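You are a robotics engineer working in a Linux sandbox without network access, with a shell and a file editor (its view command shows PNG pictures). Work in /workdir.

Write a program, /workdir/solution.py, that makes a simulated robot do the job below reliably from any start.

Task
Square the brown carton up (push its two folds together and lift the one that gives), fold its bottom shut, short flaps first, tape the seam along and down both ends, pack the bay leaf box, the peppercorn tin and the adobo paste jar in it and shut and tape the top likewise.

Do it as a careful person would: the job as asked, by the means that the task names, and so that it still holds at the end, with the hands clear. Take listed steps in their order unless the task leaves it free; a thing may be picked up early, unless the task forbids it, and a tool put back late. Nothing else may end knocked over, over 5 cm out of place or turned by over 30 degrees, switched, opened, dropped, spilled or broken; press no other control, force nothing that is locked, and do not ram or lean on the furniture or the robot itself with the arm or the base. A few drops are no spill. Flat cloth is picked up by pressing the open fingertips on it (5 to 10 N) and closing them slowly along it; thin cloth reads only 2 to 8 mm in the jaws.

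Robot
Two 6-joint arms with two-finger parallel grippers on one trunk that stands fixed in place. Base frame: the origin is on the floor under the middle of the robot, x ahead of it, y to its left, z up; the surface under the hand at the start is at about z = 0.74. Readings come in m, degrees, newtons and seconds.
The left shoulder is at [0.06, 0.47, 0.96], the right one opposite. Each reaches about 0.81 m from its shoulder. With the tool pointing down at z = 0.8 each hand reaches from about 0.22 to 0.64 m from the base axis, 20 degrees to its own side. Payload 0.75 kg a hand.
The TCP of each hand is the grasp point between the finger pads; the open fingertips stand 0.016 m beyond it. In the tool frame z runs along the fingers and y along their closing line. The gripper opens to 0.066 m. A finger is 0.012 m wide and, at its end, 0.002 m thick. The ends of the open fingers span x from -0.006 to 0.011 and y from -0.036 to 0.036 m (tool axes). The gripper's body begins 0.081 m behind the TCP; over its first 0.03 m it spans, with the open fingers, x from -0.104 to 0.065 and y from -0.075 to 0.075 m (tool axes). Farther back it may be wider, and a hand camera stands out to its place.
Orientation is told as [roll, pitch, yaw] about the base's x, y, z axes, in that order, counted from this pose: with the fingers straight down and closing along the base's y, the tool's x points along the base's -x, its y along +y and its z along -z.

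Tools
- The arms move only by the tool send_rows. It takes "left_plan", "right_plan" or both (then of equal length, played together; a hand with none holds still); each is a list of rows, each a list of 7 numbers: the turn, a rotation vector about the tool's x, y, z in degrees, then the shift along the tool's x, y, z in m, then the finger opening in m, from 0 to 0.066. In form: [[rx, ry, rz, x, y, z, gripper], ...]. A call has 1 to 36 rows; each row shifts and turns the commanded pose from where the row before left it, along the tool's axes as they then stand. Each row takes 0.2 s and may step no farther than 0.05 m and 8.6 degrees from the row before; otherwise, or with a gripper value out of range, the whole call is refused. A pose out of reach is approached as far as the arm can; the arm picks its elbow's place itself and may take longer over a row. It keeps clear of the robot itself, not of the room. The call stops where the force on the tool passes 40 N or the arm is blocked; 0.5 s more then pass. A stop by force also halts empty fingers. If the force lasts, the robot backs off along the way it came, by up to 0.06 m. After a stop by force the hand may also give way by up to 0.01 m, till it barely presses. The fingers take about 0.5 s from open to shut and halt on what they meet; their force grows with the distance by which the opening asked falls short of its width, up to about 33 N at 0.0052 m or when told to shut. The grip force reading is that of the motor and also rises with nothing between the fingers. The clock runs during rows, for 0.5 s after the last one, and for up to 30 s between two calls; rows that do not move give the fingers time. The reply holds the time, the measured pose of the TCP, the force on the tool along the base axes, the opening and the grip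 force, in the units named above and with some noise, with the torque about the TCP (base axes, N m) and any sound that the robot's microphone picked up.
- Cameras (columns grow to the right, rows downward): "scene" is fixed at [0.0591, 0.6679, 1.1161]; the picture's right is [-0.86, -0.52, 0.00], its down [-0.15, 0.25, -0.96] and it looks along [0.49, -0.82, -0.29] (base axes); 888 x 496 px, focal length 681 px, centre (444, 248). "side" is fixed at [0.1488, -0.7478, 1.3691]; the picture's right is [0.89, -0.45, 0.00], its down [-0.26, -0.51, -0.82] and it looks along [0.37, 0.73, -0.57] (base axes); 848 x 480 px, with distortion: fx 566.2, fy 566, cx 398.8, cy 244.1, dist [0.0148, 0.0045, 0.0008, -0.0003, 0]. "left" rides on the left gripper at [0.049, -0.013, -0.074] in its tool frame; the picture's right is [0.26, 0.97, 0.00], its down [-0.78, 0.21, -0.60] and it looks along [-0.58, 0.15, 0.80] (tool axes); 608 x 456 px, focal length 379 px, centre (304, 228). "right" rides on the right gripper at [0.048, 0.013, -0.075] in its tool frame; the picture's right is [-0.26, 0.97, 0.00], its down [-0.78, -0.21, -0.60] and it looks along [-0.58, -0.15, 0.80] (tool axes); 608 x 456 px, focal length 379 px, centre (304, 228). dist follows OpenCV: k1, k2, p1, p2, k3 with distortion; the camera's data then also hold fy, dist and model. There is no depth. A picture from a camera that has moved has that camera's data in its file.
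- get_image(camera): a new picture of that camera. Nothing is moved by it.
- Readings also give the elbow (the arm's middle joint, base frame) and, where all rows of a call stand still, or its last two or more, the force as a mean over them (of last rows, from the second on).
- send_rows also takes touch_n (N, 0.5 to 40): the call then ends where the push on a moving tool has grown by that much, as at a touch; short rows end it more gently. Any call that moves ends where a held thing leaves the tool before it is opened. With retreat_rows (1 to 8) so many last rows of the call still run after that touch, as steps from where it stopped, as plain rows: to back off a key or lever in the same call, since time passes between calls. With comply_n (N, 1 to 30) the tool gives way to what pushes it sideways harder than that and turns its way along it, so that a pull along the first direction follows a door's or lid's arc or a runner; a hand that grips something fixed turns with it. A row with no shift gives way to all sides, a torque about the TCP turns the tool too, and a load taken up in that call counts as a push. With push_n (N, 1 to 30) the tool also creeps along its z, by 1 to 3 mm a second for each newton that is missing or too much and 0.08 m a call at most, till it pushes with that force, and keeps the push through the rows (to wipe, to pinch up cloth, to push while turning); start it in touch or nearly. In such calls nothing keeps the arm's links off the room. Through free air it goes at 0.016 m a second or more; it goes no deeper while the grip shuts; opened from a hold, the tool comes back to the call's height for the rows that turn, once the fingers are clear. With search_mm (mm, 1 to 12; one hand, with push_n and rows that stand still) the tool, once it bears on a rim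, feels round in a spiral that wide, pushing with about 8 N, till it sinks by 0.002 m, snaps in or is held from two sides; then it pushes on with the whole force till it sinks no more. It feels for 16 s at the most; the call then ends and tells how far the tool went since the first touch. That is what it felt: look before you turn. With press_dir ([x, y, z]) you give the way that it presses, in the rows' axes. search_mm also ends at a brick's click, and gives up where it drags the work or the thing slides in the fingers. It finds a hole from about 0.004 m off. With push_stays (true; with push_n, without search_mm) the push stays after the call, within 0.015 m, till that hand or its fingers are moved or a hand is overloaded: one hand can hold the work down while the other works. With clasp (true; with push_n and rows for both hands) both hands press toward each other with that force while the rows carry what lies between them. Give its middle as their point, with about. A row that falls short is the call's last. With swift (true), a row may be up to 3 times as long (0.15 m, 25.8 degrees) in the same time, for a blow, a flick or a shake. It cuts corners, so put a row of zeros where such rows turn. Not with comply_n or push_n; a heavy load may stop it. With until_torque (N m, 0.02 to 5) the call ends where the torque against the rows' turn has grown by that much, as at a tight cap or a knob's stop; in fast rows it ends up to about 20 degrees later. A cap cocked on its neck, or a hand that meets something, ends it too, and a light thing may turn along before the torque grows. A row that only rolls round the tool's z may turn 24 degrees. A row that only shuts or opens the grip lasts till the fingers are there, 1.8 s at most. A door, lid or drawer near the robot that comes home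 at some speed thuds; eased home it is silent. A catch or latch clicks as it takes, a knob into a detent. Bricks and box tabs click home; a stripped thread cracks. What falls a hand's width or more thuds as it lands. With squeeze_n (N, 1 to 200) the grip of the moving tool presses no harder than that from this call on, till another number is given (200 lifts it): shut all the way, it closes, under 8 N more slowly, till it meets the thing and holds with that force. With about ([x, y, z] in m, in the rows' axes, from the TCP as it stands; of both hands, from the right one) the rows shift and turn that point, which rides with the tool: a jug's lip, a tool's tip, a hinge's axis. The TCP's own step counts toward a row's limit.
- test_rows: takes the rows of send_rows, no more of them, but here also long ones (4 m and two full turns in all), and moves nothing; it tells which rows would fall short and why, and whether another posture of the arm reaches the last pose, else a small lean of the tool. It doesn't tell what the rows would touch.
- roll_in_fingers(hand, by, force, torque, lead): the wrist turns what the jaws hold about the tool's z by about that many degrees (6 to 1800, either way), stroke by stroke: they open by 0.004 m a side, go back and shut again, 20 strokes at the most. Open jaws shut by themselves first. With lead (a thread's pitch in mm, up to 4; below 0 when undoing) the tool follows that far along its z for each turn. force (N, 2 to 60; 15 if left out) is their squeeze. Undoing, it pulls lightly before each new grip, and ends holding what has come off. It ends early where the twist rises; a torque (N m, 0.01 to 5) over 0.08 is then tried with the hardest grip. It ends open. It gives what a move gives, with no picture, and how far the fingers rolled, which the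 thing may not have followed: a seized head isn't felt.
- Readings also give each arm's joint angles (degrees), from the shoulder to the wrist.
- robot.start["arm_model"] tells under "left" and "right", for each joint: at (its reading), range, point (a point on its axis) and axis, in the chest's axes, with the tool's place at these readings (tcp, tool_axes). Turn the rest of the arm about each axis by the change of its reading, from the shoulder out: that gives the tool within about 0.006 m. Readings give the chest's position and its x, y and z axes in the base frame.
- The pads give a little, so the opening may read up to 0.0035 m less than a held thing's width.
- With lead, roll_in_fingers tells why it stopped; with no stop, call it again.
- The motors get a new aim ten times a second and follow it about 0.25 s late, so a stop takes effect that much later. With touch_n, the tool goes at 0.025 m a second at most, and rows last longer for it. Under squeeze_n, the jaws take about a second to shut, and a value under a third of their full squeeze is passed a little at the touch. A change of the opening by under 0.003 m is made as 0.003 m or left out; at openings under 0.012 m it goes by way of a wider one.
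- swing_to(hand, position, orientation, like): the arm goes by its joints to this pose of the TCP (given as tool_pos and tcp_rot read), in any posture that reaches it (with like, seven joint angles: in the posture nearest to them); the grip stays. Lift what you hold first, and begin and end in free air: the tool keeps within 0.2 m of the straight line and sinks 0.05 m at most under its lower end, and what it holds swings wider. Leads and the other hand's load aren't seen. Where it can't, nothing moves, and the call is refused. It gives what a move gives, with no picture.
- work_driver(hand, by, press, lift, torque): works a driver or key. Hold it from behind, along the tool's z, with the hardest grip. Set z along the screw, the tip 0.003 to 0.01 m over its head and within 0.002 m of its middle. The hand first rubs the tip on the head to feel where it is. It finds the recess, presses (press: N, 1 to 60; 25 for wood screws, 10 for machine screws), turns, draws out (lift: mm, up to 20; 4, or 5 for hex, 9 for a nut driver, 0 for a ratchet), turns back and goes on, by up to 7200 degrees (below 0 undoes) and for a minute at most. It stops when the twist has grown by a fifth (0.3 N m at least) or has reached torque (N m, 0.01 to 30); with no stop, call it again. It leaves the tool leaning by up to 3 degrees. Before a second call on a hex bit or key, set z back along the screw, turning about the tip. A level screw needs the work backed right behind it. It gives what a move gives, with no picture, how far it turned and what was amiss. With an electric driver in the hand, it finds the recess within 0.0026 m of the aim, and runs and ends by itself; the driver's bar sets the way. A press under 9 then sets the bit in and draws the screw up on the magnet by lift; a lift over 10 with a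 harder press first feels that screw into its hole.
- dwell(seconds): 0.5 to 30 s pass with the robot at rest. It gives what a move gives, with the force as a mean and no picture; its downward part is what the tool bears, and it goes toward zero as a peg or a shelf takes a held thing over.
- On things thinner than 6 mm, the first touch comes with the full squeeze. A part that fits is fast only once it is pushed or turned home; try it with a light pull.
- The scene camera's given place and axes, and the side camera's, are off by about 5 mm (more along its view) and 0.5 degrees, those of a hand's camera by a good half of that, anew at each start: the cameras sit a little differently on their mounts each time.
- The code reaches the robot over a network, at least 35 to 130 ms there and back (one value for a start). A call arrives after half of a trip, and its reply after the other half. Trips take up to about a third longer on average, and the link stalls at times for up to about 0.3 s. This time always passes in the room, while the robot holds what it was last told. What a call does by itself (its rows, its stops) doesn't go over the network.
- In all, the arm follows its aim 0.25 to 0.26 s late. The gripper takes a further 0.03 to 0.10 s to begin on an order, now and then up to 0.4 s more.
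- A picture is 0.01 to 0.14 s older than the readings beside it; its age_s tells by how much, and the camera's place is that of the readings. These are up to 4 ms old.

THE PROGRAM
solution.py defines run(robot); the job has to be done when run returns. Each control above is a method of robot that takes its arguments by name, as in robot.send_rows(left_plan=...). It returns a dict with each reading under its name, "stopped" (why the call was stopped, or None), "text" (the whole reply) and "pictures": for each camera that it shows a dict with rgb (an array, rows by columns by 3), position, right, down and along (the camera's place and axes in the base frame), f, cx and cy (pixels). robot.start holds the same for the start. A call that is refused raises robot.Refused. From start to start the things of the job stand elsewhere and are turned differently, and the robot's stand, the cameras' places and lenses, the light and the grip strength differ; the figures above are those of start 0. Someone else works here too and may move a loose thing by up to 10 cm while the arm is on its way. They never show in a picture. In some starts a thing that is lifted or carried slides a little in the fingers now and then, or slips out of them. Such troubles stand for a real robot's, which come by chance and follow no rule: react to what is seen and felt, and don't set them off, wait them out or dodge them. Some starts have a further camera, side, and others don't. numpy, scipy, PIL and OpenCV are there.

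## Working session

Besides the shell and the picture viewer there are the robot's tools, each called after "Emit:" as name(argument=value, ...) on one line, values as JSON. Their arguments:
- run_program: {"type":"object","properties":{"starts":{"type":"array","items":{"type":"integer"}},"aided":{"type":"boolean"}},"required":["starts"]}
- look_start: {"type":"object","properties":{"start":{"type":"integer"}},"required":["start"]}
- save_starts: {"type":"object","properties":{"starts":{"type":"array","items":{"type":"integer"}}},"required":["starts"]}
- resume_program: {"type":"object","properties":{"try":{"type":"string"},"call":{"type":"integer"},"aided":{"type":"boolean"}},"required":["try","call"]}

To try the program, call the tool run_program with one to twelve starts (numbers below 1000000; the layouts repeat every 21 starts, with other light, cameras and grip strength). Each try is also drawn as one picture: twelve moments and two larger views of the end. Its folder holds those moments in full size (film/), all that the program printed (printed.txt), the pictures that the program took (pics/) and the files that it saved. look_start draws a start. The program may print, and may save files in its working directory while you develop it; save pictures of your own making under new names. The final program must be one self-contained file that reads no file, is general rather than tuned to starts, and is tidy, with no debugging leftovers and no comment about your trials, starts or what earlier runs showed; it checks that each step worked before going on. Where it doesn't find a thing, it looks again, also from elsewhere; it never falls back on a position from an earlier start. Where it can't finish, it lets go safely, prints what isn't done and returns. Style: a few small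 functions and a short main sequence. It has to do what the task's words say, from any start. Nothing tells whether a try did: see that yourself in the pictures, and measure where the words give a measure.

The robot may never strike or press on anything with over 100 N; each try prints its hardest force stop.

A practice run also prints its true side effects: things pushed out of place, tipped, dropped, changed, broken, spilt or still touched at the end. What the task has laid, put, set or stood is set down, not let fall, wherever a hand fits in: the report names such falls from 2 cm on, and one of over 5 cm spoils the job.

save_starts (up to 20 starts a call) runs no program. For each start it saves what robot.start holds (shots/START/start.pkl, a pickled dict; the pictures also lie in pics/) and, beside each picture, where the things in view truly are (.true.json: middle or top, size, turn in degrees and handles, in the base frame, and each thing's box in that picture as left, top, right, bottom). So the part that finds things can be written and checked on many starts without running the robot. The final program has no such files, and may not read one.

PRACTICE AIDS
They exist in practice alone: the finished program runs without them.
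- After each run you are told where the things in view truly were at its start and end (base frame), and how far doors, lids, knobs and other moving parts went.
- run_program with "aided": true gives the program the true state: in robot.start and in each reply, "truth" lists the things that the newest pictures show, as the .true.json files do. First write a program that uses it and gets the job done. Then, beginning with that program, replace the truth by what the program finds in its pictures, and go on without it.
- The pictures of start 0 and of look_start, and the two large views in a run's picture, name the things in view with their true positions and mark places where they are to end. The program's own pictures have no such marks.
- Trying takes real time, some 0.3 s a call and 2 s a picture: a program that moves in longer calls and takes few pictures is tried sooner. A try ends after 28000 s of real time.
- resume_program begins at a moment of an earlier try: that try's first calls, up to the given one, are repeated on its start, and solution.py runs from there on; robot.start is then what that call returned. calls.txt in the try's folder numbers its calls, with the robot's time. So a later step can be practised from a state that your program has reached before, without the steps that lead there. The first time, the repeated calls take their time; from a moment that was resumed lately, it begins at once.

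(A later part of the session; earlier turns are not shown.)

Emit:
run_program(starts=[465,466,467,468,469,470,471,472,473,474,475,476], aided=true)

```text
start 465: the program ran to its end; ended at 1443 s after 793 calls; force stops 0; side effects: none; picture: runs/085_start465/film.png
truly, at the start (base frame, m): brown carton middle [0.424, -0.28, 0.742], turned -86.0 degrees; bay leaf box middle [0.567, 0.053, 0.762], turned -121.0 degrees; brown carton inside top [0.38, -0.282, 0.818], turned -86.0 degrees; peppercorn tin middle [0.501, 0.098, 0.764], turned -125.0 degrees; adobo paste jar middle [0.435, 0.144, 0.764], turned -125.0 degrees; brown carton left wall middle [0.422, -0.245, 0.748], turned to 2.0 degrees (shut 90.0, open 0.0); brown carton left bottom flap middle [0.337, -0.25, 0.748], turned to 0.0 degrees (shut 90.0, open 0.0); brown carton front bottom flap middle [0.336, -0.285, 0.742], turned to 0.0 degrees (shut 90.0, open 0.0); brown carton back wall middle [0.433, -0.429, 0.751], turned to 178.0 degrees (shut 90.0, open 0.0); brown carton back bottom flap middle [0.345, -0.435, 0.751], turned to 0.0 degrees (shut 90.0, open 0.0); brown carton left top flap middle [0.507, -0.239, 0.748], turned to 0.0 degrees (shut 90.0, open 0.0); brown carton front top flap middle [0.513, -0.274, 0.742], turned to 0.0 degrees (shut 90.0, open 0.0); brown carton back top flap middle [0.522, -0.424, 0.751], turned to 0.0 degrees (shut 90.0, open 0.0); clay pot lid middle [0.665, 0.705, 0.767], turned 90.0 degrees; leaflet middle [0.703, -0.275, 0.873], turned -91.0 degrees; red tape gun middle [0.418, -0.648, 0.769], turned -10.0 degrees
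truly, at the end (base frame, m): brown carton middle [0.503, -0.17, 0.792], turned -99.0 degrees; bay leaf box middle [0.391, -0.207, 0.765], turned -8.0 degrees; brown carton inside top [0.427, -0.158, 0.748], turned -99.0 degrees; peppercorn tin middle [0.385, -0.11, 0.768], turned 39.0 degrees; adobo paste jar middle [0.462, -0.13, 0.767], turned -139.0 degrees; brown carton left top flap middle [0.438, -0.086, 0.839], turned to 90.0 degrees (shut 90.0, open 0.0); red tape gun middle [0.425, -0.653, 0.769], turned -10.0 degrees; brown carton back top flap middle [0.388, -0.154, 0.843], turned to 90.3 degrees (shut 90.0, open 0.0); brown carton front top flap middle [0.465, -0.164, 0.843], turned to 90.3 degrees (shut 90.0, open 0.0); brown carton left wall middle [0.443, -0.049, 0.792], turned to 89.4 degrees (shut 90.0, open 0.0); brown carton back wall middle [0.35, -0.148, 0.792], turned to 90.6 degrees (shut 90.0, open 0.0); brown carton right top flap middle [0.415, -0.232, 0.839], turned to 90.0 degrees (shut 90.0, open 0.0); brown carton left bottom flap middle [0.438, -0.086, 0.745], turned to 89.7 degrees (shut 90.0, open 0.0); brown carton back bottom flap middle [0.388, -0.154, 0.742], turned to 90.0 degrees (shut 90.0, open 0.0); pink tray middle [0.5, 0.102, 0.747], turned -124.0 degrees; brown carton front bottom flap middle [0.465, -0.164, 0.742], turned to 90.0 degrees (shut 90.0, open 0.0)
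truly, parts that move: brown carton left wall turns from 90 (shut) to 0 (open) degrees: 2 at the start, 2 to 135 on the way, 89.4 at the end; brown carton left bottom flap turns from 90 (shut) to 0 (open) degrees: 0 at the start, 0 to 120.6 on the way, 89.7 at the end; brown carton front bottom flap turns from 90 (shut) to 0 (open) degrees: 0 at the start, 0 to 90.5 on the way, 90 at the end; brown carton back wall turns from 90 (shut) to 0 (open) degrees: 178 at the start, 45 to 178 on the way, 90.6 at the end; brown carton back bottom flap turns from 90 (shut) to 0 (open) degrees: 0 at the start, 0 to 90.3 on the way, 90 at the end; brown carton left top flap turns from 90 (shut) to 0 (open) degrees: 0 at the start, 0 to 115 on the way, 90 at the end; brown carton front top flap turns from 90 (shut) to 0 (open) degrees: 0 at the start, -2.5 to 90.3 on the way, 90.3 at the end; brown carton back top flap turns from 90 (shut) to 0 (open) degrees: 0 at the start, -1 to 90.3 on the way, 90.3 at the end
The carton is packed, and taped below and above.

start 466: the program ran to its end; ended at 1476 s after 769 calls; force stops 0; side effects: none; picture: runs/085_start466/film.png
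truly, at the start (base frame, m): brown carton middle [0.532, -0.163, 0.742], turned -94.0 degrees; bay leaf box middle [0.541, 0.068, 0.762], turned -149.0 degrees; brown carton inside top [0.487, -0.16, 0.818], turned -94.0 degrees; peppercorn tin middle [0.505, 0.14, 0.764], turned -153.0 degrees; adobo paste jar middle [0.468, 0.211, 0.764], turned -153.0 degrees; pink tray middle [0.505, 0.14, 0.747], turned -153.0 degrees; brown carton back bottom flap middle [0.433, -0.307, 0.751], turned to 0.0 degrees (shut 90.0, open 0.0); brown carton front bottom flap middle [0.443, -0.157, 0.742], turned to 0.0 degrees (shut 90.0, open 0.0); brown carton left bottom flap middle [0.449, -0.123, 0.748], turned to 0.0 degrees (shut 90.0, open 0.0); brown carton right bottom flap middle [0.435, -0.342, 0.744], turned to -0.0 degrees (shut 90.0, open 0.0); brown carton back wall middle [0.522, -0.313, 0.751], turned to 178.0 degrees (shut 90.0, open 0.0); brown carton left wall middle [0.534, -0.128, 0.748], turned to 2.0 degrees (shut 90.0, open 0.0); brown carton back top flap middle [0.611, -0.319, 0.751], turned to 0.0 degrees (shut 90.0, open 0.0); brown carton left top flap middle [0.619, -0.134, 0.748], turned to 0.0 degrees (shut 90.0, open 0.0); brown carton front top flap middle [0.62, -0.169, 0.742], turned to 0.0 degrees (shut 90.0, open 0.0)
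truly, at the end (base frame, m): brown carton middle [0.507, -0.17, 0.792], turned -99.0 degrees; bay leaf box middle [0.396, -0.202, 0.765], turned -9.0 degrees; brown carton inside top [0.431, -0.158, 0.748], turned -99.0 degrees; peppercorn tin middle [0.389, -0.112, 0.768], turned -15.0 degrees; adobo paste jar middle [0.473, -0.121, 0.768], turned 166.0 degrees; brown carton left top flap middle [0.443, -0.086, 0.839], turned to 90.0 degrees (shut 90.0, open 0.0); red tape gun middle [0.527, -0.55, 0.769], turned 1.0 degrees; brown carton back top flap middle [0.393, -0.153, 0.843], turned to 90.3 degrees (shut 90.0, open 0.0); brown carton front top flap middle [0.469, -0.164, 0.843], turned to 90.3 degrees (shut 90.0, open 0.0); brown carton left wall middle [0.448, -0.048, 0.792], turned to 89.5 degrees (shut 90.0, open 0.0); brown carton back wall middle [0.355, -0.147, 0.792], turned to 90.5 degrees (shut 90.0, open 0.0); brown carton right top flap middle [0.419, -0.232, 0.839], turned to 90.0 degrees (shut 90.0, open 0.0); brown carton right wall middle [0.413, -0.269, 0.792], turned to 89.5 degrees (shut 90.0, open 0.0); brown carton left bottom flap middle [0.443, -0.086, 0.745], turned to 89.7 degrees (shut 90.0, open 0.0); brown carton back bottom flap middle [0.393, -0.153, 0.742], turned to 90.0 degrees (shut 90.0, open 0.0); brown carton front bottom flap middle [0.469, -0.164, 0.742], turned to 90.0 degrees (shut 90.0, open 0.0)
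truly, parts that move: brown carton back bottom flap turns from 90 (shut) to 0 (open) degrees: 0 at the start, 0 to 90.3 on the way, 90 at the end; brown carton front bottom flap turns from 90 (shut) to 0 (open) degrees: 0 at the start, 0 to 90.3 on the way, 90 at the end; brown carton left bottom flap turns from 90 (shut) to 0 (open) degrees: 0 at the start, 0 to 120.4 on the way, 89.7 at the end; brown carton right bottom flap turns from 90 (shut) to 0 (open) degrees: -0 at the start, -0 to 117.3 on the way, 89.7 at the end; brown carton back wall turns from 90 (shut) to 0 (open) degrees: 178 at the start, 45 to 178 on the way, 90.5 at the end; brown carton left wall turns from 90 (shut) to 0 (open) degrees: 2 at the start, 2 to 135 on the way, 89.5 at the end; brown carton back top flap turns from 90 (shut) to 0 (open) degrees: 0 at the start, -1.2 to 90.3 on the way, 90.3 at the end; brown carton left top flap turns from 90 (shut) to 0 (open) degrees: 0 at the start, 0 to 115.2 on the way, 90 at the end
The carton is packed, and taped below and above.

start 467: the program ran to its end; ended at 1400 s after 785 calls; force stops 0; side effects: none; picture: runs/085_start467/film.png
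truly, at the start (base frame, m): brown carton middle [0.338, -0.145, 0.742], turned -60.0 degrees; bay leaf box middle [0.334, 0.192, 0.762], turned 59.0 degrees; brown carton inside top [0.3, -0.167, 0.818], turned -60.0 degrees; peppercorn tin middle [0.399, 0.146, 0.764], turned 55.0 degrees; adobo paste jar middle [0.464, 0.1, 0.764], turned 55.0 degrees; pink tray middle [0.399, 0.146, 0.747], turned 55.0 degrees; brown carton left top flap middle [0.395, -0.073, 0.748], turned to 0.0 degrees (shut 90.0, open 0.0); brown carton left wall middle [0.321, -0.115, 0.748], turned to 2.0 degrees (shut 90.0, open 0.0); brown carton left bottom flap middle [0.247, -0.157, 0.748], turned to 0.0 degrees (shut 90.0, open 0.0); brown carton front bottom flap middle [0.261, -0.189, 0.742], turned to 0.0 degrees (shut 90.0, open 0.0); brown carton front top flap middle [0.416, -0.101, 0.742], turned to 0.0 degrees (shut 90.0, open 0.0); brown carton back wall middle [0.413, -0.275, 0.751], turned to 178.0 degrees (shut 90.0, open 0.0); brown carton back bottom flap middle [0.335, -0.319, 0.751], turned to 0.0 degrees (shut 90.0, open 0.0); brown carton back top flap middle [0.49, -0.232, 0.751], turned to 0.0 degrees (shut 90.0, open 0.0); brown carton right wall middle [0.43, -0.306, 0.744], turned to 2.0 degrees (shut 90.0, open 0.0); brown carton right bottom flap middle [0.356, -0.348, 0.744], turned to -0.0 degrees (shut 90.0, open 0.0)
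truly, at the end (base frame, m): brown carton middle [0.499, -0.174, 0.792], turned -102.0 degrees; bay leaf box middle [0.387, -0.199, 0.765], turned 170.0 degrees; brown carton inside top [0.424, -0.158, 0.748], turned -102.0 degrees; peppercorn tin middle [0.385, -0.107, 0.768], turned -137.0 degrees; adobo paste jar middle [0.479, -0.127, 0.768], turned 46.0 degrees; red tape gun middle [0.492, -0.635, 0.769], turned -20.0 degrees; brown carton left top flap middle [0.439, -0.087, 0.839], turned to 90.0 degrees (shut 90.0, open 0.0); brown carton back top flap middle [0.386, -0.152, 0.843], turned to 90.3 degrees (shut 90.0, open 0.0); brown carton front top flap middle [0.462, -0.166, 0.843], turned to 90.3 degrees (shut 90.0, open 0.0); brown carton left wall middle [0.447, -0.05, 0.792], turned to 89.3 degrees (shut 90.0, open 0.0); brown carton back wall middle [0.348, -0.144, 0.792], turned to 90.7 degrees (shut 90.0, open 0.0); brown carton right top flap middle [0.408, -0.231, 0.839], turned to 90.0 degrees (shut 90.0, open 0.0); brown carton left bottom flap middle [0.439, -0.087, 0.745], turned to 89.7 degrees (shut 90.0, open 0.0); brown carton back bottom flap middle [0.386, -0.152, 0.742], turned to 90.0 degrees (shut 90.0, open 0.0); pink tray middle [0.399, 0.146, 0.747], turned 55.0 degrees; brown carton right wall middle [0.401, -0.269, 0.792], turned to 89.3 degrees (shut 90.0, open 0.0)
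truly, parts that move: brown carton left top flap turns from 90 (shut) to 0 (open) degrees: 0 at the start, 0 to 115.1 on the way, 90 at the end; brown carton left wall turns from 90 (shut) to 0 (open) degrees: 2 at the start, 2 to 135 on the way, 89.3 at the end; brown carton left bottom flap turns from 90 (shut) to 0 (open) degrees: 0 at the start, 0 to 118.6 on the way, 89.7 at the end; brown carton front bottom flap turns from 90 (shut) to 0 (open) degrees: 0 at the start, 0 to 90.3 on the way, 90 at the end; brown carton front top flap turns from 90 (shut) to 0 (open) degrees: 0 at the start, -2.2 to 90.7 on the way, 90.3 at the end; brown carton back wall turns from 90 (shut) to 0 (open) degrees: 178 at the start, 45 to 178 on the way, 90.7 at the end; brown carton back bottom flap turns from 90 (shut) to 0 (open) degrees: 0 at the start, 0 to 90.3 on the way, 90 at the end; brown carton back top flap turns from 90 (shut) to 0 (open) degrees: 0 at the start, -0.8 to 90.3 on the way, 90.3 at the end
The carton is packed, and taped below and above.

start 468: the program ran to its end; ended at 1413 s after 767 calls; force stops 0; side effects: none; picture: runs/085_start468/film.png
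truly, at the start (base frame, m): brown carton middle [0.397, -0.098, 0.742], turned -81.0 degrees; bay leaf box middle [0.381, 0.252, 0.762], turned 76.0 degrees; brown carton inside top [0.353, -0.105, 0.818], turned -81.0 degrees; peppercorn tin middle [0.457, 0.227, 0.764], turned 72.0 degrees; adobo paste jar middle [0.533, 0.201, 0.764], turned 72.0 degrees; brown carton left wall middle [0.392, -0.063, 0.748], turned to 2.0 degrees (shut 90.0, open 0.0); brown carton back wall middle [0.422, -0.245, 0.751], turned to 178.0 degrees (shut 90.0, open 0.0); brown carton front bottom flap middle [0.31, -0.112, 0.742], turned to 0.0 degrees (shut 90.0, open 0.0); pink tray middle [0.457, 0.227, 0.747], turned 72.0 degrees; brown carton left bottom flap middle [0.308, -0.077, 0.748], turned to 0.0 degrees (shut 90.0, open 0.0); brown carton back bottom flap middle [0.334, -0.26, 0.751], turned to 0.0 degrees (shut 90.0, open 0.0); brown carton front top flap middle [0.485, -0.083, 0.742], turned to 0.0 degrees (shut 90.0, open 0.0); brown carton left top flap middle [0.476, -0.049, 0.748], turned to 0.0 degrees (shut 90.0, open 0.0); brown carton back top flap middle [0.509, -0.231, 0.751], turned to 0.0 degrees (shut 90.0, open 0.0); brown carton right top flap middle [0.511, -0.266, 0.744], turned to -0.0 degrees (shut 90.0, open 0.0); leaflet middle [0.68, -0.208, 0.873], turned -92.0 degrees
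truly, at the end (base frame, m): brown carton middle [0.511, -0.174, 0.792], turned -101.0 degrees; bay leaf box middle [0.398, -0.203, 0.765], turned 170.0 degrees; brown carton inside top [0.435, -0.159, 0.748], turned -101.0 degrees; peppercorn tin middle [0.395, -0.111, 0.768], turned -113.0 degrees; adobo paste jar middle [0.482, -0.128, 0.768], turned 66.0 degrees; red tape gun middle [0.427, -0.501, 0.769], turned 0.0 degrees; brown carton left top flap middle [0.449, -0.087, 0.839], turned to 90.0 degrees (shut 90.0, open 0.0); brown carton back top flap middle [0.397, -0.153, 0.843], turned to 90.3 degrees (shut 90.0, open 0.0); brown carton right top flap middle [0.421, -0.232, 0.839], turned to 90.0 degrees (shut 90.0, open 0.0); brown carton right wall middle [0.414, -0.269, 0.792], turned to 89.5 degrees (shut 90.0, open 0.0); brown carton front top flap middle [0.473, -0.166, 0.843], turned to 90.3 degrees (shut 90.0, open 0.0); brown carton left wall middle [0.456, -0.05, 0.792], turned to 89.5 degrees (shut 90.0, open 0.0); brown carton back wall middle [0.36, -0.145, 0.792], turned to 90.5 degrees (shut 90.0, open 0.0); brown carton left bottom flap middle [0.449, -0.087, 0.745], turned to 89.7 degrees (shut 90.0, open 0.0); brown carton back bottom flap middle [0.397, -0.153, 0.742], turned to 90.0 degrees (shut 90.0, open 0.0); brown carton front bottom flap middle [0.473, -0.166, 0.742], turned to 90.0 degrees (shut 90.0, open 0.0)
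truly, parts that move: brown carton left wall turns from 90 (shut) to 0 (open) degrees: 2 at the start, 2 to 135 on the way, 89.5 at the end; brown carton back wall turns from 90 (shut) to 0 (open) degrees: 178 at the start, 45 to 178 on the way, 90.5 at the end; brown carton front bottom flap turns from 90 (shut) to 0 (open) degrees: 0 at the start, 0 to 90.3 on the way, 90 at the end; brown carton left bottom flap turns from 90 (shut) to 0 (open) degrees: 0 at the start, 0 to 122.6 on the way, 89.7 at the end; brown carton back bottom flap turns from 90 (shut) to 0 (open) degrees: 0 at the start, 0 to 90.3 on the way, 90 at the end; brown carton front top flap turns from 90 (shut) to 0 (open) degrees: 0 at the start, -2.5 to 90.3 on the way, 90.3 at the end; brown carton left top flap turns from 90 (shut) to 0 (open) degrees: 0 at the start, 0 to 114 on the way, 90 at the end; brown carton back top flap turns from 90 (shut) to 0 (open) degrees: 0 at the start, 0 to 90.3 on the way, 90.3 at the end
The carton is packed, and taped below and above.

start 469: the program ran to its end; ended at 1399 s after 769 calls; force stops 0; side effects: none; picture: runs/085_start469/film.png
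truly, at the start (base frame, m): brown carton middle [0.499, -0.201, 0.742], turned -119.0 degrees; bay leaf box middle [0.582, 0.125, 0.762], turned -79.0 degrees; brown carton inside top [0.46, -0.179, 0.818], turned -119.0 degrees; peppercorn tin middle [0.502, 0.114, 0.764], turned -83.0 degrees; adobo paste jar middle [0.423, 0.104, 0.764], turned -83.0 degrees; brown carton back bottom flap middle [0.348, -0.288, 0.751], turned to 0.0 degrees (shut 90.0, open 0.0); brown carton front bottom flap middle [0.422, -0.157, 0.742], turned to 0.0 degrees (shut 90.0, open 0.0); brown carton left bottom flap middle [0.442, -0.129, 0.748], turned to 0.0 degrees (shut 90.0, open 0.0); brown carton right bottom flap middle [0.334, -0.32, 0.744], turned to -0.0 degrees (shut 90.0, open 0.0); brown carton back wall middle [0.425, -0.331, 0.751], turned to 178.0 degrees (shut 90.0, open 0.0); brown carton left wall middle [0.516, -0.17, 0.748], turned to 2.0 degrees (shut 90.0, open 0.0); brown carton right wall middle [0.408, -0.362, 0.744], turned to 2.0 degrees (shut 90.0, open 0.0); pink tray middle [0.502, 0.114, 0.747], turned -83.0 degrees; brown carton back top flap middle [0.502, -0.375, 0.751], turned to 0.0 degrees (shut 90.0, open 0.0); brown carton left top flap middle [0.59, -0.212, 0.748], turned to 0.0 degrees (shut 90.0, open 0.0); brown carton front top flap middle [0.576, -0.245, 0.742], turned to 0.0 degrees (shut 90.0, open 0.0)
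truly, at the end (base frame, m): brown carton middle [0.509, -0.17, 0.792], turned -99.0 degrees; bay leaf box middle [0.398, -0.2, 0.765], turned -8.0 degrees; brown carton inside top [0.433, -0.158, 0.748], turned -99.0 degrees; peppercorn tin middle [0.393, -0.112, 0.768], turned 67.0 degrees; adobo paste jar middle [0.485, -0.12, 0.768], turned -92.0 degrees; red tape gun middle [0.454, -0.612, 0.769], turned 24.0 degrees; brown carton left top flap middle [0.445, -0.085, 0.839], turned to 90.0 degrees (shut 90.0, open 0.0); brown carton back top flap middle [0.395, -0.152, 0.843], turned to 90.3 degrees (shut 90.0, open 0.0); brown carton front top flap middle [0.472, -0.164, 0.843], turned to 90.3 degrees (shut 90.0, open 0.0); brown carton left wall middle [0.45, -0.048, 0.792], turned to 89.7 degrees (shut 90.0, open 0.0); brown carton back wall middle [0.357, -0.147, 0.792], turned to 90.3 degrees (shut 90.0, open 0.0); brown carton right top flap middle [0.422, -0.231, 0.839], turned to 90.0 degrees (shut 90.0, open 0.0); brown carton left bottom flap middle [0.445, -0.085, 0.745], turned to 89.7 degrees (shut 90.0, open 0.0); brown carton right wall middle [0.416, -0.269, 0.792], turned to 89.7 degrees (shut 90.0, open 0.0); brown carton back bottom flap middle [0.395, -0.152, 0.742], turned to 90.0 degrees (shut 90.0, open 0.0); pink tray middle [0.502, 0.114, 0.747], turned -83.0 degrees
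truly, parts that move: brown carton back bottom flap turns from 90 (shut) to 0 (open) degrees: 0 at the start, 0 to 90.3 on the way, 90 at the end; brown carton front bottom flap turns from 90 (shut) to 0 (open) degrees: 0 at the start, 0 to 90.3 on the way, 90 at the end; brown carton left bottom flap turns from 90 (shut) to 0 (open) degrees: 0 at the start, 0 to 120.4 on the way, 89.7 at the end; brown carton right bottom flap turns from 90 (shut) to 0 (open) degrees: -0 at the start, -0 to 112.6 on the way, 89.7 at the end; brown carton back wall turns from 90 (shut) to 0 (open) degrees: 178 at the start, 45 to 178 on the way, 90.3 at the end; brown carton left wall turns from 90 (shut) to 0 (open) degrees: 2 at the start, 2 to 135 on the way, 89.7 at the end; brown carton right wall turns from 90 (shut) to 0 (open) degrees: 2 at the start, 2 to 135 on the way, 89.7 at the end; brown carton back top flap turns from 90 (shut) to 0 (open) degrees: 0 at the start, -0.3 to 90.3 on the way, 90.3 at the end
The carton is packed, and taped below and above.

start 470: the program ran to its end; ended at 1424 s after 787 calls; force stops 0; side effects: none; picture: runs/085_start470/film.png
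truly, at the start (base frame, m): brown carton middle [0.445, -0.145, 0.742], turned -90.0 degrees; bay leaf box middle [0.371, 0.211, 0.762], turned 16.0 degrees; brown carton inside top [0.4, -0.145, 0.818], turned -90.0 degrees; peppercorn tin middle [0.387, 0.133, 0.764], turned 12.0 degrees; adobo paste jar middle [0.403, 0.055, 0.764], turned 12.0 degrees; pink tray middle [0.387, 0.133, 0.747], turned 12.0 degrees; brown carton left bottom flap middle [0.36, -0.11, 0.748], turned to 0.0 degrees (shut 90.0, open 0.0); brown carton front bottom flap middle [0.356, -0.145, 0.742], turned to 0.0 degrees (shut 90.0, open 0.0); brown carton left wall middle [0.445, -0.11, 0.748], turned to 2.0 degrees (shut 90.0, open 0.0); brown carton back bottom flap middle [0.356, -0.295, 0.751], turned to 0.0 degrees (shut 90.0, open 0.0); brown carton back wall middle [0.445, -0.295, 0.751], turned to 178.0 degrees (shut 90.0, open 0.0); brown carton right bottom flap middle [0.36, -0.33, 0.744], turned to -0.0 degrees (shut 90.0, open 0.0); brown carton left top flap middle [0.53, -0.11, 0.748], turned to 0.0 degrees (shut 90.0, open 0.0); brown carton front top flap middle [0.534, -0.145, 0.742], turned to 0.0 degrees (shut 90.0, open 0.0); brown carton right wall middle [0.445, -0.33, 0.744], turned to 2.0 degrees (shut 90.0, open 0.0); brown carton back top flap middle [0.534, -0.295, 0.751], turned to 0.0 degrees (shut 90.0, open 0.0)
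truly, at the end (base frame, m): brown carton middle [0.496, -0.179, 0.792], turned -100.0 degrees; bay leaf box middle [0.387, -0.21, 0.765], turned 172.0 degrees; brown carton inside top [0.421, -0.166, 0.748], turned -100.0 degrees; adobo paste jar middle [0.473, -0.141, 0.767], turned -56.0 degrees; red tape gun middle [0.458, -0.546, 0.769], turned 0.0 degrees; brown carton left top flap middle [0.433, -0.093, 0.839], turned to 90.0 degrees (shut 90.0, open 0.0); brown carton back top flap middle [0.382, -0.16, 0.843], turned to 90.3 degrees (shut 90.0, open 0.0); brown carton front top flap middle [0.459, -0.172, 0.843], turned to 90.3 degrees (shut 90.0, open 0.0); brown carton left wall middle [0.439, -0.056, 0.792], turned to 89.6 degrees (shut 90.0, open 0.0); brown carton right top flap middle [0.408, -0.239, 0.839], turned to 90.0 degrees (shut 90.0, open 0.0); brown carton right wall middle [0.402, -0.276, 0.792], turned to 89.6 degrees (shut 90.0, open 0.0); brown carton back wall middle [0.345, -0.154, 0.792], turned to 90.4 degrees (shut 90.0, open 0.0); brown carton left bottom flap middle [0.433, -0.093, 0.745], turned to 89.7 degrees (shut 90.0, open 0.0); pink tray middle [0.387, 0.133, 0.747], turned 12.0 degrees; brown carton back bottom flap middle [0.382, -0.16, 0.742], turned to 90.0 degrees (shut 90.0, open 0.0); brown carton right bottom flap middle [0.408, -0.239, 0.745], turned to 89.7 degrees (shut 90.0, open 0.0)
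truly, parts that move: brown carton left bottom flap turns from 90 (shut) to 0 (open) degrees: 0 at the start, 0 to 118.3 on the way, 89.7 at the end; brown carton front bottom flap turns from 90 (shut) to 0 (open) degrees: 0 at the start, 0 to 90.3 on the way, 90 at the end; brown carton left wall turns from 90 (shut) to 0 (open) degrees: 2 at the start, 2 to 135 on the way, 89.6 at the end; brown carton back bottom flap turns from 90 (shut) to 0 (open) degrees: 0 at the start, 0 to 90.3 on the way, 90 at the end; brown carton back wall turns from 90 (shut) to 0 (open) degrees: 178 at the start, 45 to 178 on the way, 90.4 at the end; brown carton right bottom flap turns from 90 (shut) to 0 (open) degrees: -0 at the start, -0 to 112.8 on the way, 89.7 at the end; brown carton left top flap turns from 90 (shut) to 0 (open) degrees: 0 at the start, 0 to 115 on the way, 90 at the end; brown carton front top flap turns from 90 (shut) to 0 (open) degrees: 0 at the start, -2.1 to 90.3 on the way, 90.3 at the end
The carton is packed, and taped below and above.

start 471: the program ran to its end; ended at 1589 s after 891 calls; force stops 0; side effects: none; picture: runs/085_start471/film.png
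truly, at the start (base frame, m): brown carton middle [0.45, -0.248, 0.742], turned -82.0 degrees; bay leaf box middle [0.448, 0.02, 0.762], turned 112.0 degrees; brown carton inside top [0.406, -0.254, 0.818], turned -82.0 degrees; peppercorn tin middle [0.524, 0.044, 0.764], turned 108.0 degrees; adobo paste jar middle [0.6, 0.068, 0.764], turned 108.0 degrees; brown carton left bottom flap middle [0.362, -0.224, 0.748], turned to 0.0 degrees (shut 90.0, open 0.0); brown carton front bottom flap middle [0.362, -0.259, 0.742], turned to 0.0 degrees (shut 90.0, open 0.0); brown carton left wall middle [0.446, -0.213, 0.748], turned to 2.0 degrees (shut 90.0, open 0.0); brown carton left top flap middle [0.53, -0.202, 0.748], turned to 0.0 degrees (shut 90.0, open 0.0); brown carton back bottom flap middle [0.382, -0.408, 0.751], turned to 0.0 degrees (shut 90.0, open 0.0); brown carton front top flap middle [0.538, -0.236, 0.742], turned to 0.0 degrees (shut 90.0, open 0.0); brown carton back wall middle [0.47, -0.396, 0.751], turned to 178.0 degrees (shut 90.0, open 0.0); brown carton right bottom flap middle [0.39, -0.442, 0.744], turned to -0.0 degrees (shut 90.0, open 0.0); brown carton right wall middle [0.475, -0.431, 0.744], turned to 2.0 degrees (shut 90.0, open 0.0); brown carton back top flap middle [0.558, -0.385, 0.751], turned to 0.0 degrees (shut 90.0, open 0.0); brown carton right top flap middle [0.559, -0.42, 0.744], turned to -0.0 degrees (shut 90.0, open 0.0)
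truly, at the end (base frame, m): brown carton middle [0.479, -0.22, 0.792], turned -98.0 degrees; bay leaf box middle [0.368, -0.251, 0.765], turned -7.0 degrees; brown carton inside top [0.403, -0.209, 0.748], turned -98.0 degrees; peppercorn tin middle [0.361, -0.161, 0.768], turned -107.0 degrees; adobo paste jar middle [0.455, -0.172, 0.768], turned 69.0 degrees; red tape gun middle [0.457, -0.591, 0.769], turned 6.0 degrees; brown carton left top flap middle [0.414, -0.137, 0.839], turned to 90.0 degrees (shut 90.0, open 0.0); brown carton back top flap middle [0.365, -0.205, 0.843], turned to 90.3 degrees (shut 90.0, open 0.0); brown carton right top flap middle [0.392, -0.283, 0.839], turned to 90.0 degrees (shut 90.0, open 0.0); brown carton left wall middle [0.419, -0.099, 0.792], turned to 89.5 degrees (shut 90.0, open 0.0); brown carton right wall middle [0.387, -0.32, 0.792], turned to 89.5 degrees (shut 90.0, open 0.0); brown carton front top flap middle [0.441, -0.215, 0.843], turned to 90.3 degrees (shut 90.0, open 0.0); brown carton back wall middle [0.327, -0.199, 0.792], turned to 90.5 degrees (shut 90.0, open 0.0); brown carton left bottom flap middle [0.414, -0.137, 0.745], turned to 89.7 degrees (shut 90.0, open 0.0); brown carton right bottom flap middle [0.392, -0.283, 0.745], turned to 89.7 degrees (shut 90.0, open 0.0); brown carton back bottom flap middle [0.365, -0.205, 0.742], turned to 90.0 degrees (shut 90.0, open 0.0)
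truly, parts that move: brown carton left bottom flap turns from 90 (shut) to 0 (open) degrees: 0 at the start, 0 to 117.4 on the way, 89.7 at the end; brown carton front bottom flap turns from 90 (shut) to 0 (open) degrees: 0 at the start, 0 to 90.3 on the way, 90 at the end; brown carton left wall turns from 90 (shut) to 0 (open) degrees: 2 at the start, 2 to 135 on the way, 89.5 at the end; brown carton left top flap turns from 90 (shut) to 0 (open) degrees: 0 at the start, 0 to 113.8 on the way, 90 at the end; brown carton back bottom flap turns from 90 (shut) to 0 (open) degrees: 0 at the start, 0 to 90.3 on the way, 90 at the end; brown carton front top flap turns from 90 (shut) to 0 (open) degrees: 0 at the start, -2 to 90.3 on the way, 90.3 at the end; brown carton back wall turns from 90 (shut) to 0 (open) degrees: 178 at the start, 45 to 178 on the way, 90.5 at the end; brown carton right bottom flap turns from 90 (shut) to 0 (open) degrees: -0 at the start, -0 to 116.1 on the way, 89.7 at the end
The carton is packed, and taped below and above.

start 472: the program ran to its end; ended at 1425 s after 785 calls; force stops 0; side effects: none; picture: runs/085_start472/film.png
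truly, at the start (base frame, m): brown carton middle [0.423, -0.038, 0.742], turned -91.0 degrees; bay leaf box middle [0.579, 0.196, 0.762], turned -166.0 degrees; brown carton inside top [0.379, -0.037, 0.818], turned -91.0 degrees; peppercorn tin middle [0.565, 0.274, 0.764], turned -170.0 degrees; adobo paste jar middle [0.55, 0.353, 0.764], turned -170.0 degrees; pink tray middle [0.565, 0.274, 0.747], turned -170.0 degrees; brown carton left bottom flap middle [0.339, -0.001, 0.748], turned to 0.0 degrees (shut 90.0, open 0.0); brown carton front bottom flap middle [0.335, -0.037, 0.742], turned to 0.0 degrees (shut 90.0, open 0.0); brown carton back bottom flap middle [0.332, -0.186, 0.751], turned to 0.0 degrees (shut 90.0, open 0.0); brown carton left wall middle [0.424, -0.003, 0.748], turned to 2.0 degrees (shut 90.0, open 0.0); brown carton right bottom flap middle [0.335, -0.222, 0.744], turned to -0.0 degrees (shut 90.0, open 0.0); brown carton back wall middle [0.421, -0.188, 0.751], turned to 178.0 degrees (shut 90.0, open 0.0); brown carton right wall middle [0.42, -0.223, 0.744], turned to 2.0 degrees (shut 90.0, open 0.0); brown carton left top flap middle [0.509, -0.004, 0.748], turned to 0.0 degrees (shut 90.0, open 0.0); brown carton front top flap middle [0.512, -0.04, 0.742], turned to 0.0 degrees (shut 90.0, open 0.0); brown carton back top flap middle [0.51, -0.189, 0.751], turned to 0.0 degrees (shut 90.0, open 0.0)
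truly, at the end (base frame, m): brown carton middle [0.501, -0.177, 0.792], turned -101.0 degrees; bay leaf box middle [0.389, -0.204, 0.765], turned -10.0 degrees; brown carton inside top [0.425, -0.163, 0.748], turned -101.0 degrees; peppercorn tin middle [0.385, -0.116, 0.768], turned -35.0 degrees; adobo paste jar middle [0.475, -0.126, 0.768], turned 125.0 degrees; brown carton right top flap middle [0.411, -0.235, 0.839], turned to 90.0 degrees (shut 90.0, open 0.0); red tape gun middle [0.459, -0.462, 0.769], turned -10.0 degrees; brown carton left top flap middle [0.439, -0.091, 0.839], turned to 90.0 degrees (shut 90.0, open 0.0); brown carton right wall middle [0.404, -0.273, 0.792], turned to 89.4 degrees (shut 90.0, open 0.0); brown carton back top flap middle [0.387, -0.157, 0.843], turned to 90.3 degrees (shut 90.0, open 0.0); brown carton front top flap middle [0.463, -0.17, 0.843], turned to 90.3 degrees (shut 90.0, open 0.0); brown carton left wall middle [0.446, -0.053, 0.792], turned to 89.4 degrees (shut 90.0, open 0.0); brown carton back wall middle [0.349, -0.15, 0.792], turned to 90.6 degrees (shut 90.0, open 0.0); brown carton right bottom flap middle [0.411, -0.236, 0.745], turned to 89.7 degrees (shut 90.0, open 0.0); brown carton left bottom flap middle [0.439, -0.091, 0.745], turned to 89.7 degrees (shut 90.0, open 0.0); brown carton front bottom flap middle [0.463, -0.17, 0.742], turned to 90.0 degrees (shut 90.0, open 0.0)
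truly, parts that move: brown carton left bottom flap turns from 90 (shut) to 0 (open) degrees: 0 at the start, 0 to 122.6 on the way, 89.7 at the end; brown carton front bottom flap turns from 90 (shut) to 0 (open) degrees: 0 at the start, 0 to 90.6 on the way, 90 at the end; brown carton back bottom flap turns from 90 (shut) to 0 (open) degrees: 0 at the start, 0 to 90.3 on the way, 90 at the end; brown carton left wall turns from 90 (shut) to 0 (open) degrees: 2 at the start, 2 to 135 on the way, 89.4 at the end; brown carton right bottom flap turns from 90 (shut) to 0 (open) degrees: -0 at the start, -0 to 116.5 on the way, 89.7 at the end; brown carton back wall turns from 90 (shut) to 0 (open) degrees: 178 at the start, 45 to 178 on the way, 90.6 at the end; brown carton right wall turns from 90 (shut) to 0 (open) degrees: 2 at the start, 2 to 135 on the way, 89.4 at the end; brown carton left top flap turns from 90 (shut) to 0 (open) degrees: 0 at the start, 0 to 116.6 on the way, 90 at the end
The carton is packed, and taped below and above.

start 473: the program ran to its end; ended at 1430 s after 790 calls; force stops 0; side effects: none; picture: runs/085_start473/film.png
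truly, at the start (base frame, m): brown carton middle [0.478, -0.206, 0.742], turned -101.0 degrees; bay leaf box middle [0.469, 0.128, 0.762], turned 79.0 degrees; brown carton inside top [0.434, -0.197, 0.818], turned -101.0 degrees; peppercorn tin middle [0.546, 0.107, 0.764], turned 75.0 degrees; adobo paste jar middle [0.623, 0.086, 0.764], turned 75.0 degrees; brown carton left bottom flap middle [0.402, -0.154, 0.748], turned to 0.0 degrees (shut 90.0, open 0.0); brown carton front bottom flap middle [0.391, -0.188, 0.742], turned to 0.0 degrees (shut 90.0, open 0.0); brown carton left wall middle [0.485, -0.171, 0.748], turned to 2.0 degrees (shut 90.0, open 0.0); brown carton back bottom flap middle [0.361, -0.335, 0.751], turned to 0.0 degrees (shut 90.0, open 0.0); brown carton back wall middle [0.448, -0.353, 0.751], turned to 178.0 degrees (shut 90.0, open 0.0); brown carton right bottom flap middle [0.358, -0.37, 0.744], turned to -0.0 degrees (shut 90.0, open 0.0); brown carton left top flap middle [0.568, -0.188, 0.748], turned to 0.0 degrees (shut 90.0, open 0.0); brown carton front top flap middle [0.565, -0.223, 0.742], turned to 0.0 degrees (shut 90.0, open 0.0); pink tray middle [0.546, 0.107, 0.747], turned 75.0 degrees; brown carton right wall middle [0.441, -0.387, 0.744], turned to 2.0 degrees (shut 90.0, open 0.0); brown carton back top flap middle [0.536, -0.37, 0.751], turned to 0.0 degrees (shut 90.0, open 0.0)
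truly, at the end (base frame, m): brown carton middle [0.513, -0.17, 0.792], turned -98.0 degrees; bay leaf box middle [0.402, -0.204, 0.765], turned -8.0 degrees; brown carton inside top [0.437, -0.159, 0.748], turned -98.0 degrees; peppercorn tin middle [0.393, -0.122, 0.767], turned -143.0 degrees; adobo paste jar middle [0.487, -0.119, 0.768], turned 36.0 degrees; red tape gun middle [0.528, -0.655, 0.769], turned 17.0 degrees; brown carton left top flap middle [0.447, -0.087, 0.839], turned to 90.0 degrees (shut 90.0, open 0.0); brown carton back top flap middle [0.398, -0.155, 0.843], turned to 90.3 degrees (shut 90.0, open 0.0); brown carton front top flap middle [0.475, -0.165, 0.843], turned to 90.3 degrees (shut 90.0, open 0.0); brown carton left wall middle [0.452, -0.049, 0.792], turned to 89.5 degrees (shut 90.0, open 0.0); brown carton back wall middle [0.361, -0.15, 0.792], turned to 90.5 degrees (shut 90.0, open 0.0); brown carton right top flap middle [0.426, -0.233, 0.839], turned to 90.0 degrees (shut 90.0, open 0.0); brown carton left bottom flap middle [0.447, -0.087, 0.745], turned to 89.7 degrees (shut 90.0, open 0.0); brown carton back bottom flap middle [0.398, -0.155, 0.742], turned to 90.0 degrees (shut 90.0, open 0.0); brown carton front bottom flap middle [0.475, -0.165, 0.742], turned to 90.0 degrees (shut 90.0, open 0.0); brown carton right wall middle [0.421, -0.271, 0.792], turned to 89.5 degrees (shut 90.0, open 0.0)
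truly, parts that move: brown carton left bottom flap turns from 90 (shut) to 0 (open) degrees: 0 at the start, 0 to 118.2 on the way, 89.7 at the end; brown carton front bottom flap turns from 90 (shut) to 0 (open) degrees: 0 at the start, -1.5 to 90.3 on the way, 90 at the end; brown carton left wall turns from 90 (shut) to 0 (open) degrees: 2 at the start, 2 to 135 on the way, 89.5 at the end; brown carton back bottom flap turns from 90 (shut) to 0 (open) degrees: 0 at the start, -1 to 90.3 on the way, 90 at the end; brown carton back wall turns from 90 (shut) to 0 (open) degrees: 178 at the start, 45 to 178 on the way, 90.5 at the end; brown carton right bottom flap turns from 90 (shut) to 0 (open) degrees: -0 at the start, -0 to 115.4 on the way, 89.7 at the end; brown carton left top flap turns from 90 (shut) to 0 (open) degrees: 0 at the start, 0 to 114.2 on the way, 90 at the end; brown carton front top flap turns from 90 (shut) to 0 (open) degrees: 0 at the start, -2.8 to 90.3 on the way, 90.3 at the end
The carton is packed, and taped below and above.

start 474: the program ran to its end; ended at 1209 s after 666 calls; force stops 3, the hardest at 53 N; side effects: none; picture: runs/085_start474/film.png
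truly, at the start (base frame, m): brown carton middle [0.495, -0.234, 0.742], turned -100.0 degrees; bay leaf box middle [0.56, 0.159, 0.762], turned -58.0 degrees; brown carton inside top [0.451, -0.227, 0.818], turned -100.0 degrees; peppercorn tin middle [0.489, 0.121, 0.764], turned -62.0 degrees; adobo paste jar middle [0.419, 0.083, 0.764], turned -62.0 degrees; brown carton left bottom flap middle [0.417, -0.185, 0.748], turned to 0.0 degrees (shut 90.0, open 0.0); brown carton front bottom flap middle [0.408, -0.219, 0.742], turned to 0.0 degrees (shut 90.0, open 0.0); pink tray middle [0.489, 0.121, 0.747], turned -62.0 degrees; brown carton back bottom flap middle [0.383, -0.367, 0.751], turned to 0.0 degrees (shut 90.0, open 0.0); brown carton left wall middle [0.501, -0.2, 0.748], turned to 2.0 degrees (shut 90.0, open 0.0); brown carton right bottom flap middle [0.381, -0.403, 0.744], turned to -0.0 degrees (shut 90.0, open 0.0); brown carton back wall middle [0.47, -0.382, 0.751], turned to 178.0 degrees (shut 90.0, open 0.0); brown carton right wall middle [0.465, -0.417, 0.744], turned to 2.0 degrees (shut 90.0, open 0.0); brown carton left top flap middle [0.585, -0.214, 0.748], turned to 0.0 degrees (shut 90.0, open 0.0); brown carton front top flap middle [0.583, -0.249, 0.742], turned to 0.0 degrees (shut 90.0, open 0.0); brown carton back top flap middle [0.558, -0.397, 0.751], turned to 0.0 degrees (shut 90.0, open 0.0)
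truly, at the end (base frame, m): brown carton middle [0.366, -0.148, 0.792], turned 68.0 degrees; bay leaf box middle [0.488, -0.129, 0.765], turned 157.0 degrees; brown carton inside top [0.437, -0.177, 0.748], turned 68.0 degrees; peppercorn tin middle [0.479, -0.203, 0.764], turned -140.0 degrees; adobo paste jar middle [0.39, -0.185, 0.767], turned 34.0 degrees; brown carton right top flap middle [0.492, -0.042, 0.856], turned to -63.8 degrees (shut 90.0, open 0.0); brown carton front top flap middle [0.365, -0.147, 0.881], turned to -0.7 degrees (shut 90.0, open 0.0); brown carton right wall middle [0.48, -0.073, 0.792], turned to 89.6 degrees (shut 90.0, open 0.0); red tape gun middle [0.431, -0.614, 0.769], turned -6.0 degrees; brown carton back top flap middle [0.508, -0.205, 0.881], turned to 0.8 degrees (shut 90.0, open 0.0); brown carton left top flap middle [0.394, -0.28, 0.877], turned to 0.1 degrees (shut 90.0, open 0.0); pink tray middle [0.486, 0.134, 0.747], turned -66.0 degrees; brown carton right bottom flap middle [0.465, -0.109, 0.746], turned to 89.8 degrees (shut 90.0, open 0.0); brown carton back wall middle [0.508, -0.206, 0.792], turned to 90.4 degrees (shut 90.0, open 0.0); brown carton left wall middle [0.394, -0.28, 0.792], turned to 89.6 degrees (shut 90.0, open 0.0); brown carton front bottom flap middle [0.401, -0.162, 0.742], turned to 90.1 degrees (shut 90.0, open 0.0)
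truly, parts that move: brown carton left bottom flap turns from 90 (shut) to 0 (open) degrees: 0 at the start, 0 to 118.7 on the way, 89.8 at the end; brown carton front bottom flap turns from 90 (shut) to 0 (open) degrees: 0 at the start, 0 to 90.3 on the way, 90.1 at the end; brown carton back bottom flap turns from 90 (shut) to 0 (open) degrees: 0 at the start, 0 to 90.3 on the way, 90.1 at the end; brown carton left wall turns from 90 (shut) to 0 (open) degrees: 2 at the start, 2 to 135 on the way, 89.6 at the end; brown carton right bottom flap turns from 90 (shut) to 0 (open) degrees: -0 at the start, -0 to 115.4 on the way, 89.8 at the end; brown carton back wall turns from 90 (shut) to 0 (open) degrees: 178 at the start, 45 to 178 on the way, 90.4 at the end; brown carton right wall turns from 90 (shut) to 0 (open) degrees: 2 at the start, 2 to 135 on the way, 89.6 at the end; brown carton left top flap turns from 90 (shut) to 0 (open) degrees: 0 at the start, 0 to 0.1 on the way, 0.1 at the end
Stopped, as the left hand cannot reach [ 0.46  -0.024  0.831]. Not done: shutting its top and taping one end; turning it round again; taping the other end of its top; putting the tape gun back

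start 475: the program ran to its end; ended at 1503 s after 837 calls; force stops 0; side effects: none; picture: runs/085_start475/film.png
truly, at the start (base frame, m): brown carton middle [0.495, -0.145, 0.742], turned -90.0 degrees; bay leaf box middle [0.533, 0.188, 0.762], turned -1.0 degrees; brown carton inside top [0.45, -0.145, 0.818], turned -90.0 degrees; peppercorn tin middle [0.526, 0.108, 0.764], turned -5.0 degrees; adobo paste jar middle [0.519, 0.028, 0.764], turned -5.0 degrees; brown carton back bottom flap middle [0.406, -0.295, 0.751], turned to 0.0 degrees (shut 90.0, open 0.0); brown carton front bottom flap middle [0.406, -0.145, 0.742], turned to 0.0 degrees (shut 90.0, open 0.0); brown carton left bottom flap middle [0.41, -0.11, 0.748], turned to 0.0 degrees (shut 90.0, open 0.0); brown carton right bottom flap middle [0.41, -0.33, 0.744], turned to -0.0 degrees (shut 90.0, open 0.0); brown carton back wall middle [0.495, -0.295, 0.751], turned to 178.0 degrees (shut 90.0, open 0.0); brown carton left wall middle [0.495, -0.11, 0.748], turned to 2.0 degrees (shut 90.0, open 0.0); brown carton right wall middle [0.495, -0.33, 0.744], turned to 2.0 degrees (shut 90.0, open 0.0); pink tray middle [0.526, 0.108, 0.747], turned -5.0 degrees; brown carton back top flap middle [0.584, -0.295, 0.751], turned to 0.0 degrees (shut 90.0, open 0.0); brown carton front top flap middle [0.584, -0.145, 0.742], turned to 0.0 degrees (shut 90.0, open 0.0); brown carton left top flap middle [0.58, -0.11, 0.748], turned to 0.0 degrees (shut 90.0, open 0.0)
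truly, at the end (base frame, m): brown carton middle [0.501, -0.177, 0.792], turned -102.0 degrees; bay leaf box middle [0.388, -0.202, 0.765], turned 169.0 degrees; brown carton inside top [0.426, -0.161, 0.748], turned -102.0 degrees; peppercorn tin middle [0.388, -0.11, 0.768], turned 133.0 degrees; adobo paste jar middle [0.48, -0.128, 0.768], turned -37.0 degrees; brown carton left top flap middle [0.442, -0.09, 0.839], turned to 90.0 degrees (shut 90.0, open 0.0); red tape gun middle [0.512, -0.548, 0.769], turned -1.0 degrees; brown carton back top flap middle [0.388, -0.154, 0.843], turned to 90.3 degrees (shut 90.0, open 0.0); brown carton front top flap middle [0.464, -0.169, 0.843], turned to 90.3 degrees (shut 90.0, open 0.0); brown carton left wall middle [0.449, -0.052, 0.792], turned to 89.5 degrees (shut 90.0, open 0.0); brown carton right top flap middle [0.41, -0.234, 0.839], turned to 90.0 degrees (shut 90.0, open 0.0); brown carton back wall middle [0.351, -0.146, 0.792], turned to 90.5 degrees (shut 90.0, open 0.0); brown carton right wall middle [0.402, -0.271, 0.792], turned to 89.5 degrees (shut 90.0, open 0.0); brown carton left bottom flap middle [0.442, -0.09, 0.745], turned to 89.7 degrees (shut 90.0, open 0.0); brown carton back bottom flap middle [0.388, -0.154, 0.742], turned to 90.0 degrees (shut 90.0, open 0.0); brown carton front bottom flap middle [0.464, -0.169, 0.742], turned to 90.0 degrees (shut 90.0, open 0.0)
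truly, parts that move: brown carton back bottom flap turns from 90 (shut) to 0 (open) degrees: 0 at the start, 0 to 90.3 on the way, 90 at the end; brown carton front bottom flap turns from 90 (shut) to 0 (open) degrees: 0 at the start, 0 to 90.3 on the way, 90 at the end; brown carton left bottom flap turns from 90 (shut) to 0 (open) degrees: 0 at the start, 0 to 123.5 on the way, 89.7 at the end; brown carton right bottom flap turns from 90 (shut) to 0 (open) degrees: -0 at the start, -0 to 113.2 on the way, 89.7 at the end; brown carton back wall turns from 90 (shut) to 0 (open) degrees: 178 at the start, 45 to 178 on the way, 90.5 at the end; brown carton left wall turns from 90 (shut) to 0 (open) degrees: 2 at the start, 2 to 135 on the way, 89.5 at the end; brown carton right wall turns from 90 (shut) to 0 (open) degrees: 2 at the start, 2 to 135 on the way, 89.5 at the end; brown carton back top flap turns from 90 (shut) to 0 (open) degrees: 0 at the start, -0.5 to 90.3 on the way, 90.3 at the end
The carton is packed, and taped below and above.

start 476: the program ran to its end; ended at 1492 s after 769 calls; force stops 0; side effects: none; picture: runs/085_start476/film.png
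truly, at the start (base frame, m): brown carton middle [0.414, -0.201, 0.742], turned -69.0 degrees; bay leaf box middle [0.304, 0.048, 0.762], turned 105.0 degrees; brown carton inside top [0.372, -0.217, 0.818], turned -69.0 degrees; peppercorn tin middle [0.382, 0.063, 0.764], turned 101.0 degrees; adobo paste jar middle [0.461, 0.078, 0.764], turned 101.0 degrees; brown carton front bottom flap middle [0.331, -0.233, 0.742], turned to 0.0 degrees (shut 90.0, open 0.0); brown carton back bottom flap middle [0.385, -0.373, 0.751], turned to 0.0 degrees (shut 90.0, open 0.0); brown carton left bottom flap middle [0.322, -0.199, 0.748], turned to 0.0 degrees (shut 90.0, open 0.0); brown carton back wall middle [0.468, -0.341, 0.751], turned to 178.0 degrees (shut 90.0, open 0.0); brown carton left wall middle [0.401, -0.168, 0.748], turned to 2.0 degrees (shut 90.0, open 0.0); pink tray middle [0.382, 0.063, 0.747], turned 101.0 degrees; brown carton right bottom flap middle [0.401, -0.404, 0.744], turned to -0.0 degrees (shut 90.0, open 0.0); brown carton right wall middle [0.48, -0.374, 0.744], turned to 2.0 degrees (shut 90.0, open 0.0); brown carton front top flap middle [0.497, -0.169, 0.742], turned to 0.0 degrees (shut 90.0, open 0.0); brown carton back top flap middle [0.551, -0.309, 0.751], turned to 0.0 degrees (shut 90.0, open 0.0); brown carton left top flap middle [0.48, -0.138, 0.748], turned to 0.0 degrees (shut 90.0, open 0.0)
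truly, at the end (base frame, m): brown carton middle [0.491, -0.19, 0.792], turned -97.0 degrees; bay leaf box middle [0.38, -0.226, 0.765], turned 174.0 degrees; brown carton inside top [0.415, -0.18, 0.748], turned -97.0 degrees; peppercorn tin middle [0.372, -0.136, 0.768], turned -148.0 degrees; adobo paste jar middle [0.458, -0.142, 0.768], turned 112.0 degrees; red tape gun middle [0.406, -0.547, 0.769], turned 16.0 degrees; brown carton left top flap middle [0.424, -0.108, 0.839], turned to 90.0 degrees (shut 90.0, open 0.0); brown carton right top flap middle [0.405, -0.254, 0.839], turned to 90.0 degrees (shut 90.0, open 0.0); brown carton back top flap middle [0.376, -0.176, 0.843], turned to 90.3 degrees (shut 90.0, open 0.0); brown carton right wall middle [0.401, -0.292, 0.792], turned to 89.7 degrees (shut 90.0, open 0.0); brown carton left wall middle [0.428, -0.07, 0.792], turned to 89.7 degrees (shut 90.0, open 0.0); brown carton front top flap middle [0.453, -0.185, 0.843], turned to 90.3 degrees (shut 90.0, open 0.0); brown carton back wall middle [0.338, -0.171, 0.792], turned to 90.3 degrees (shut 90.0, open 0.0); pink tray middle [0.382, 0.063, 0.747], turned 101.0 degrees; brown carton left bottom flap middle [0.424, -0.108, 0.745], turned to 89.7 degrees (shut 90.0, open 0.0); brown carton back bottom flap middle [0.376, -0.176, 0.742], turned to 90.0 degrees (shut 90.0, open 0.0)
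truly, parts that move: brown carton front bottom flap turns from 90 (shut) to 0 (open) degrees: 0 at the start, 0 to 90.3 on the way, 90 at the end; brown carton back bottom flap turns from 90 (shut) to 0 (open) degrees: 0 at the start, 0 to 90.3 on the way, 90 at the end; brown carton left bottom flap turns from 90 (shut) to 0 (open) degrees: 0 at the start, 0 to 118.2 on the way, 89.7 at the end; brown carton back wall turns from 90 (shut) to 0 (open) degrees: 178 at the start, 45 to 178 on the way, 90.3 at the end; brown carton left wall turns from 90 (shut) to 0 (open) degrees: 2 at the start, 2 to 135 on the way, 89.7 at the end; brown carton right bottom flap turns from 90 (shut) to 0 (open) degrees: -0 at the start, -0 to 116.5 on the way, 89.7 at the end; brown carton right wall turns from 90 (shut) to 0 (open) degrees: 2 at the start, 2 to 135 on the way, 89.7 at the end; brown carton front top flap turns from 90 (shut) to 0 (open) degrees: 0 at the start, -2.1 to 90.3 on the way, 90.3 at the end
The carton is packed, and taped below and above.
```

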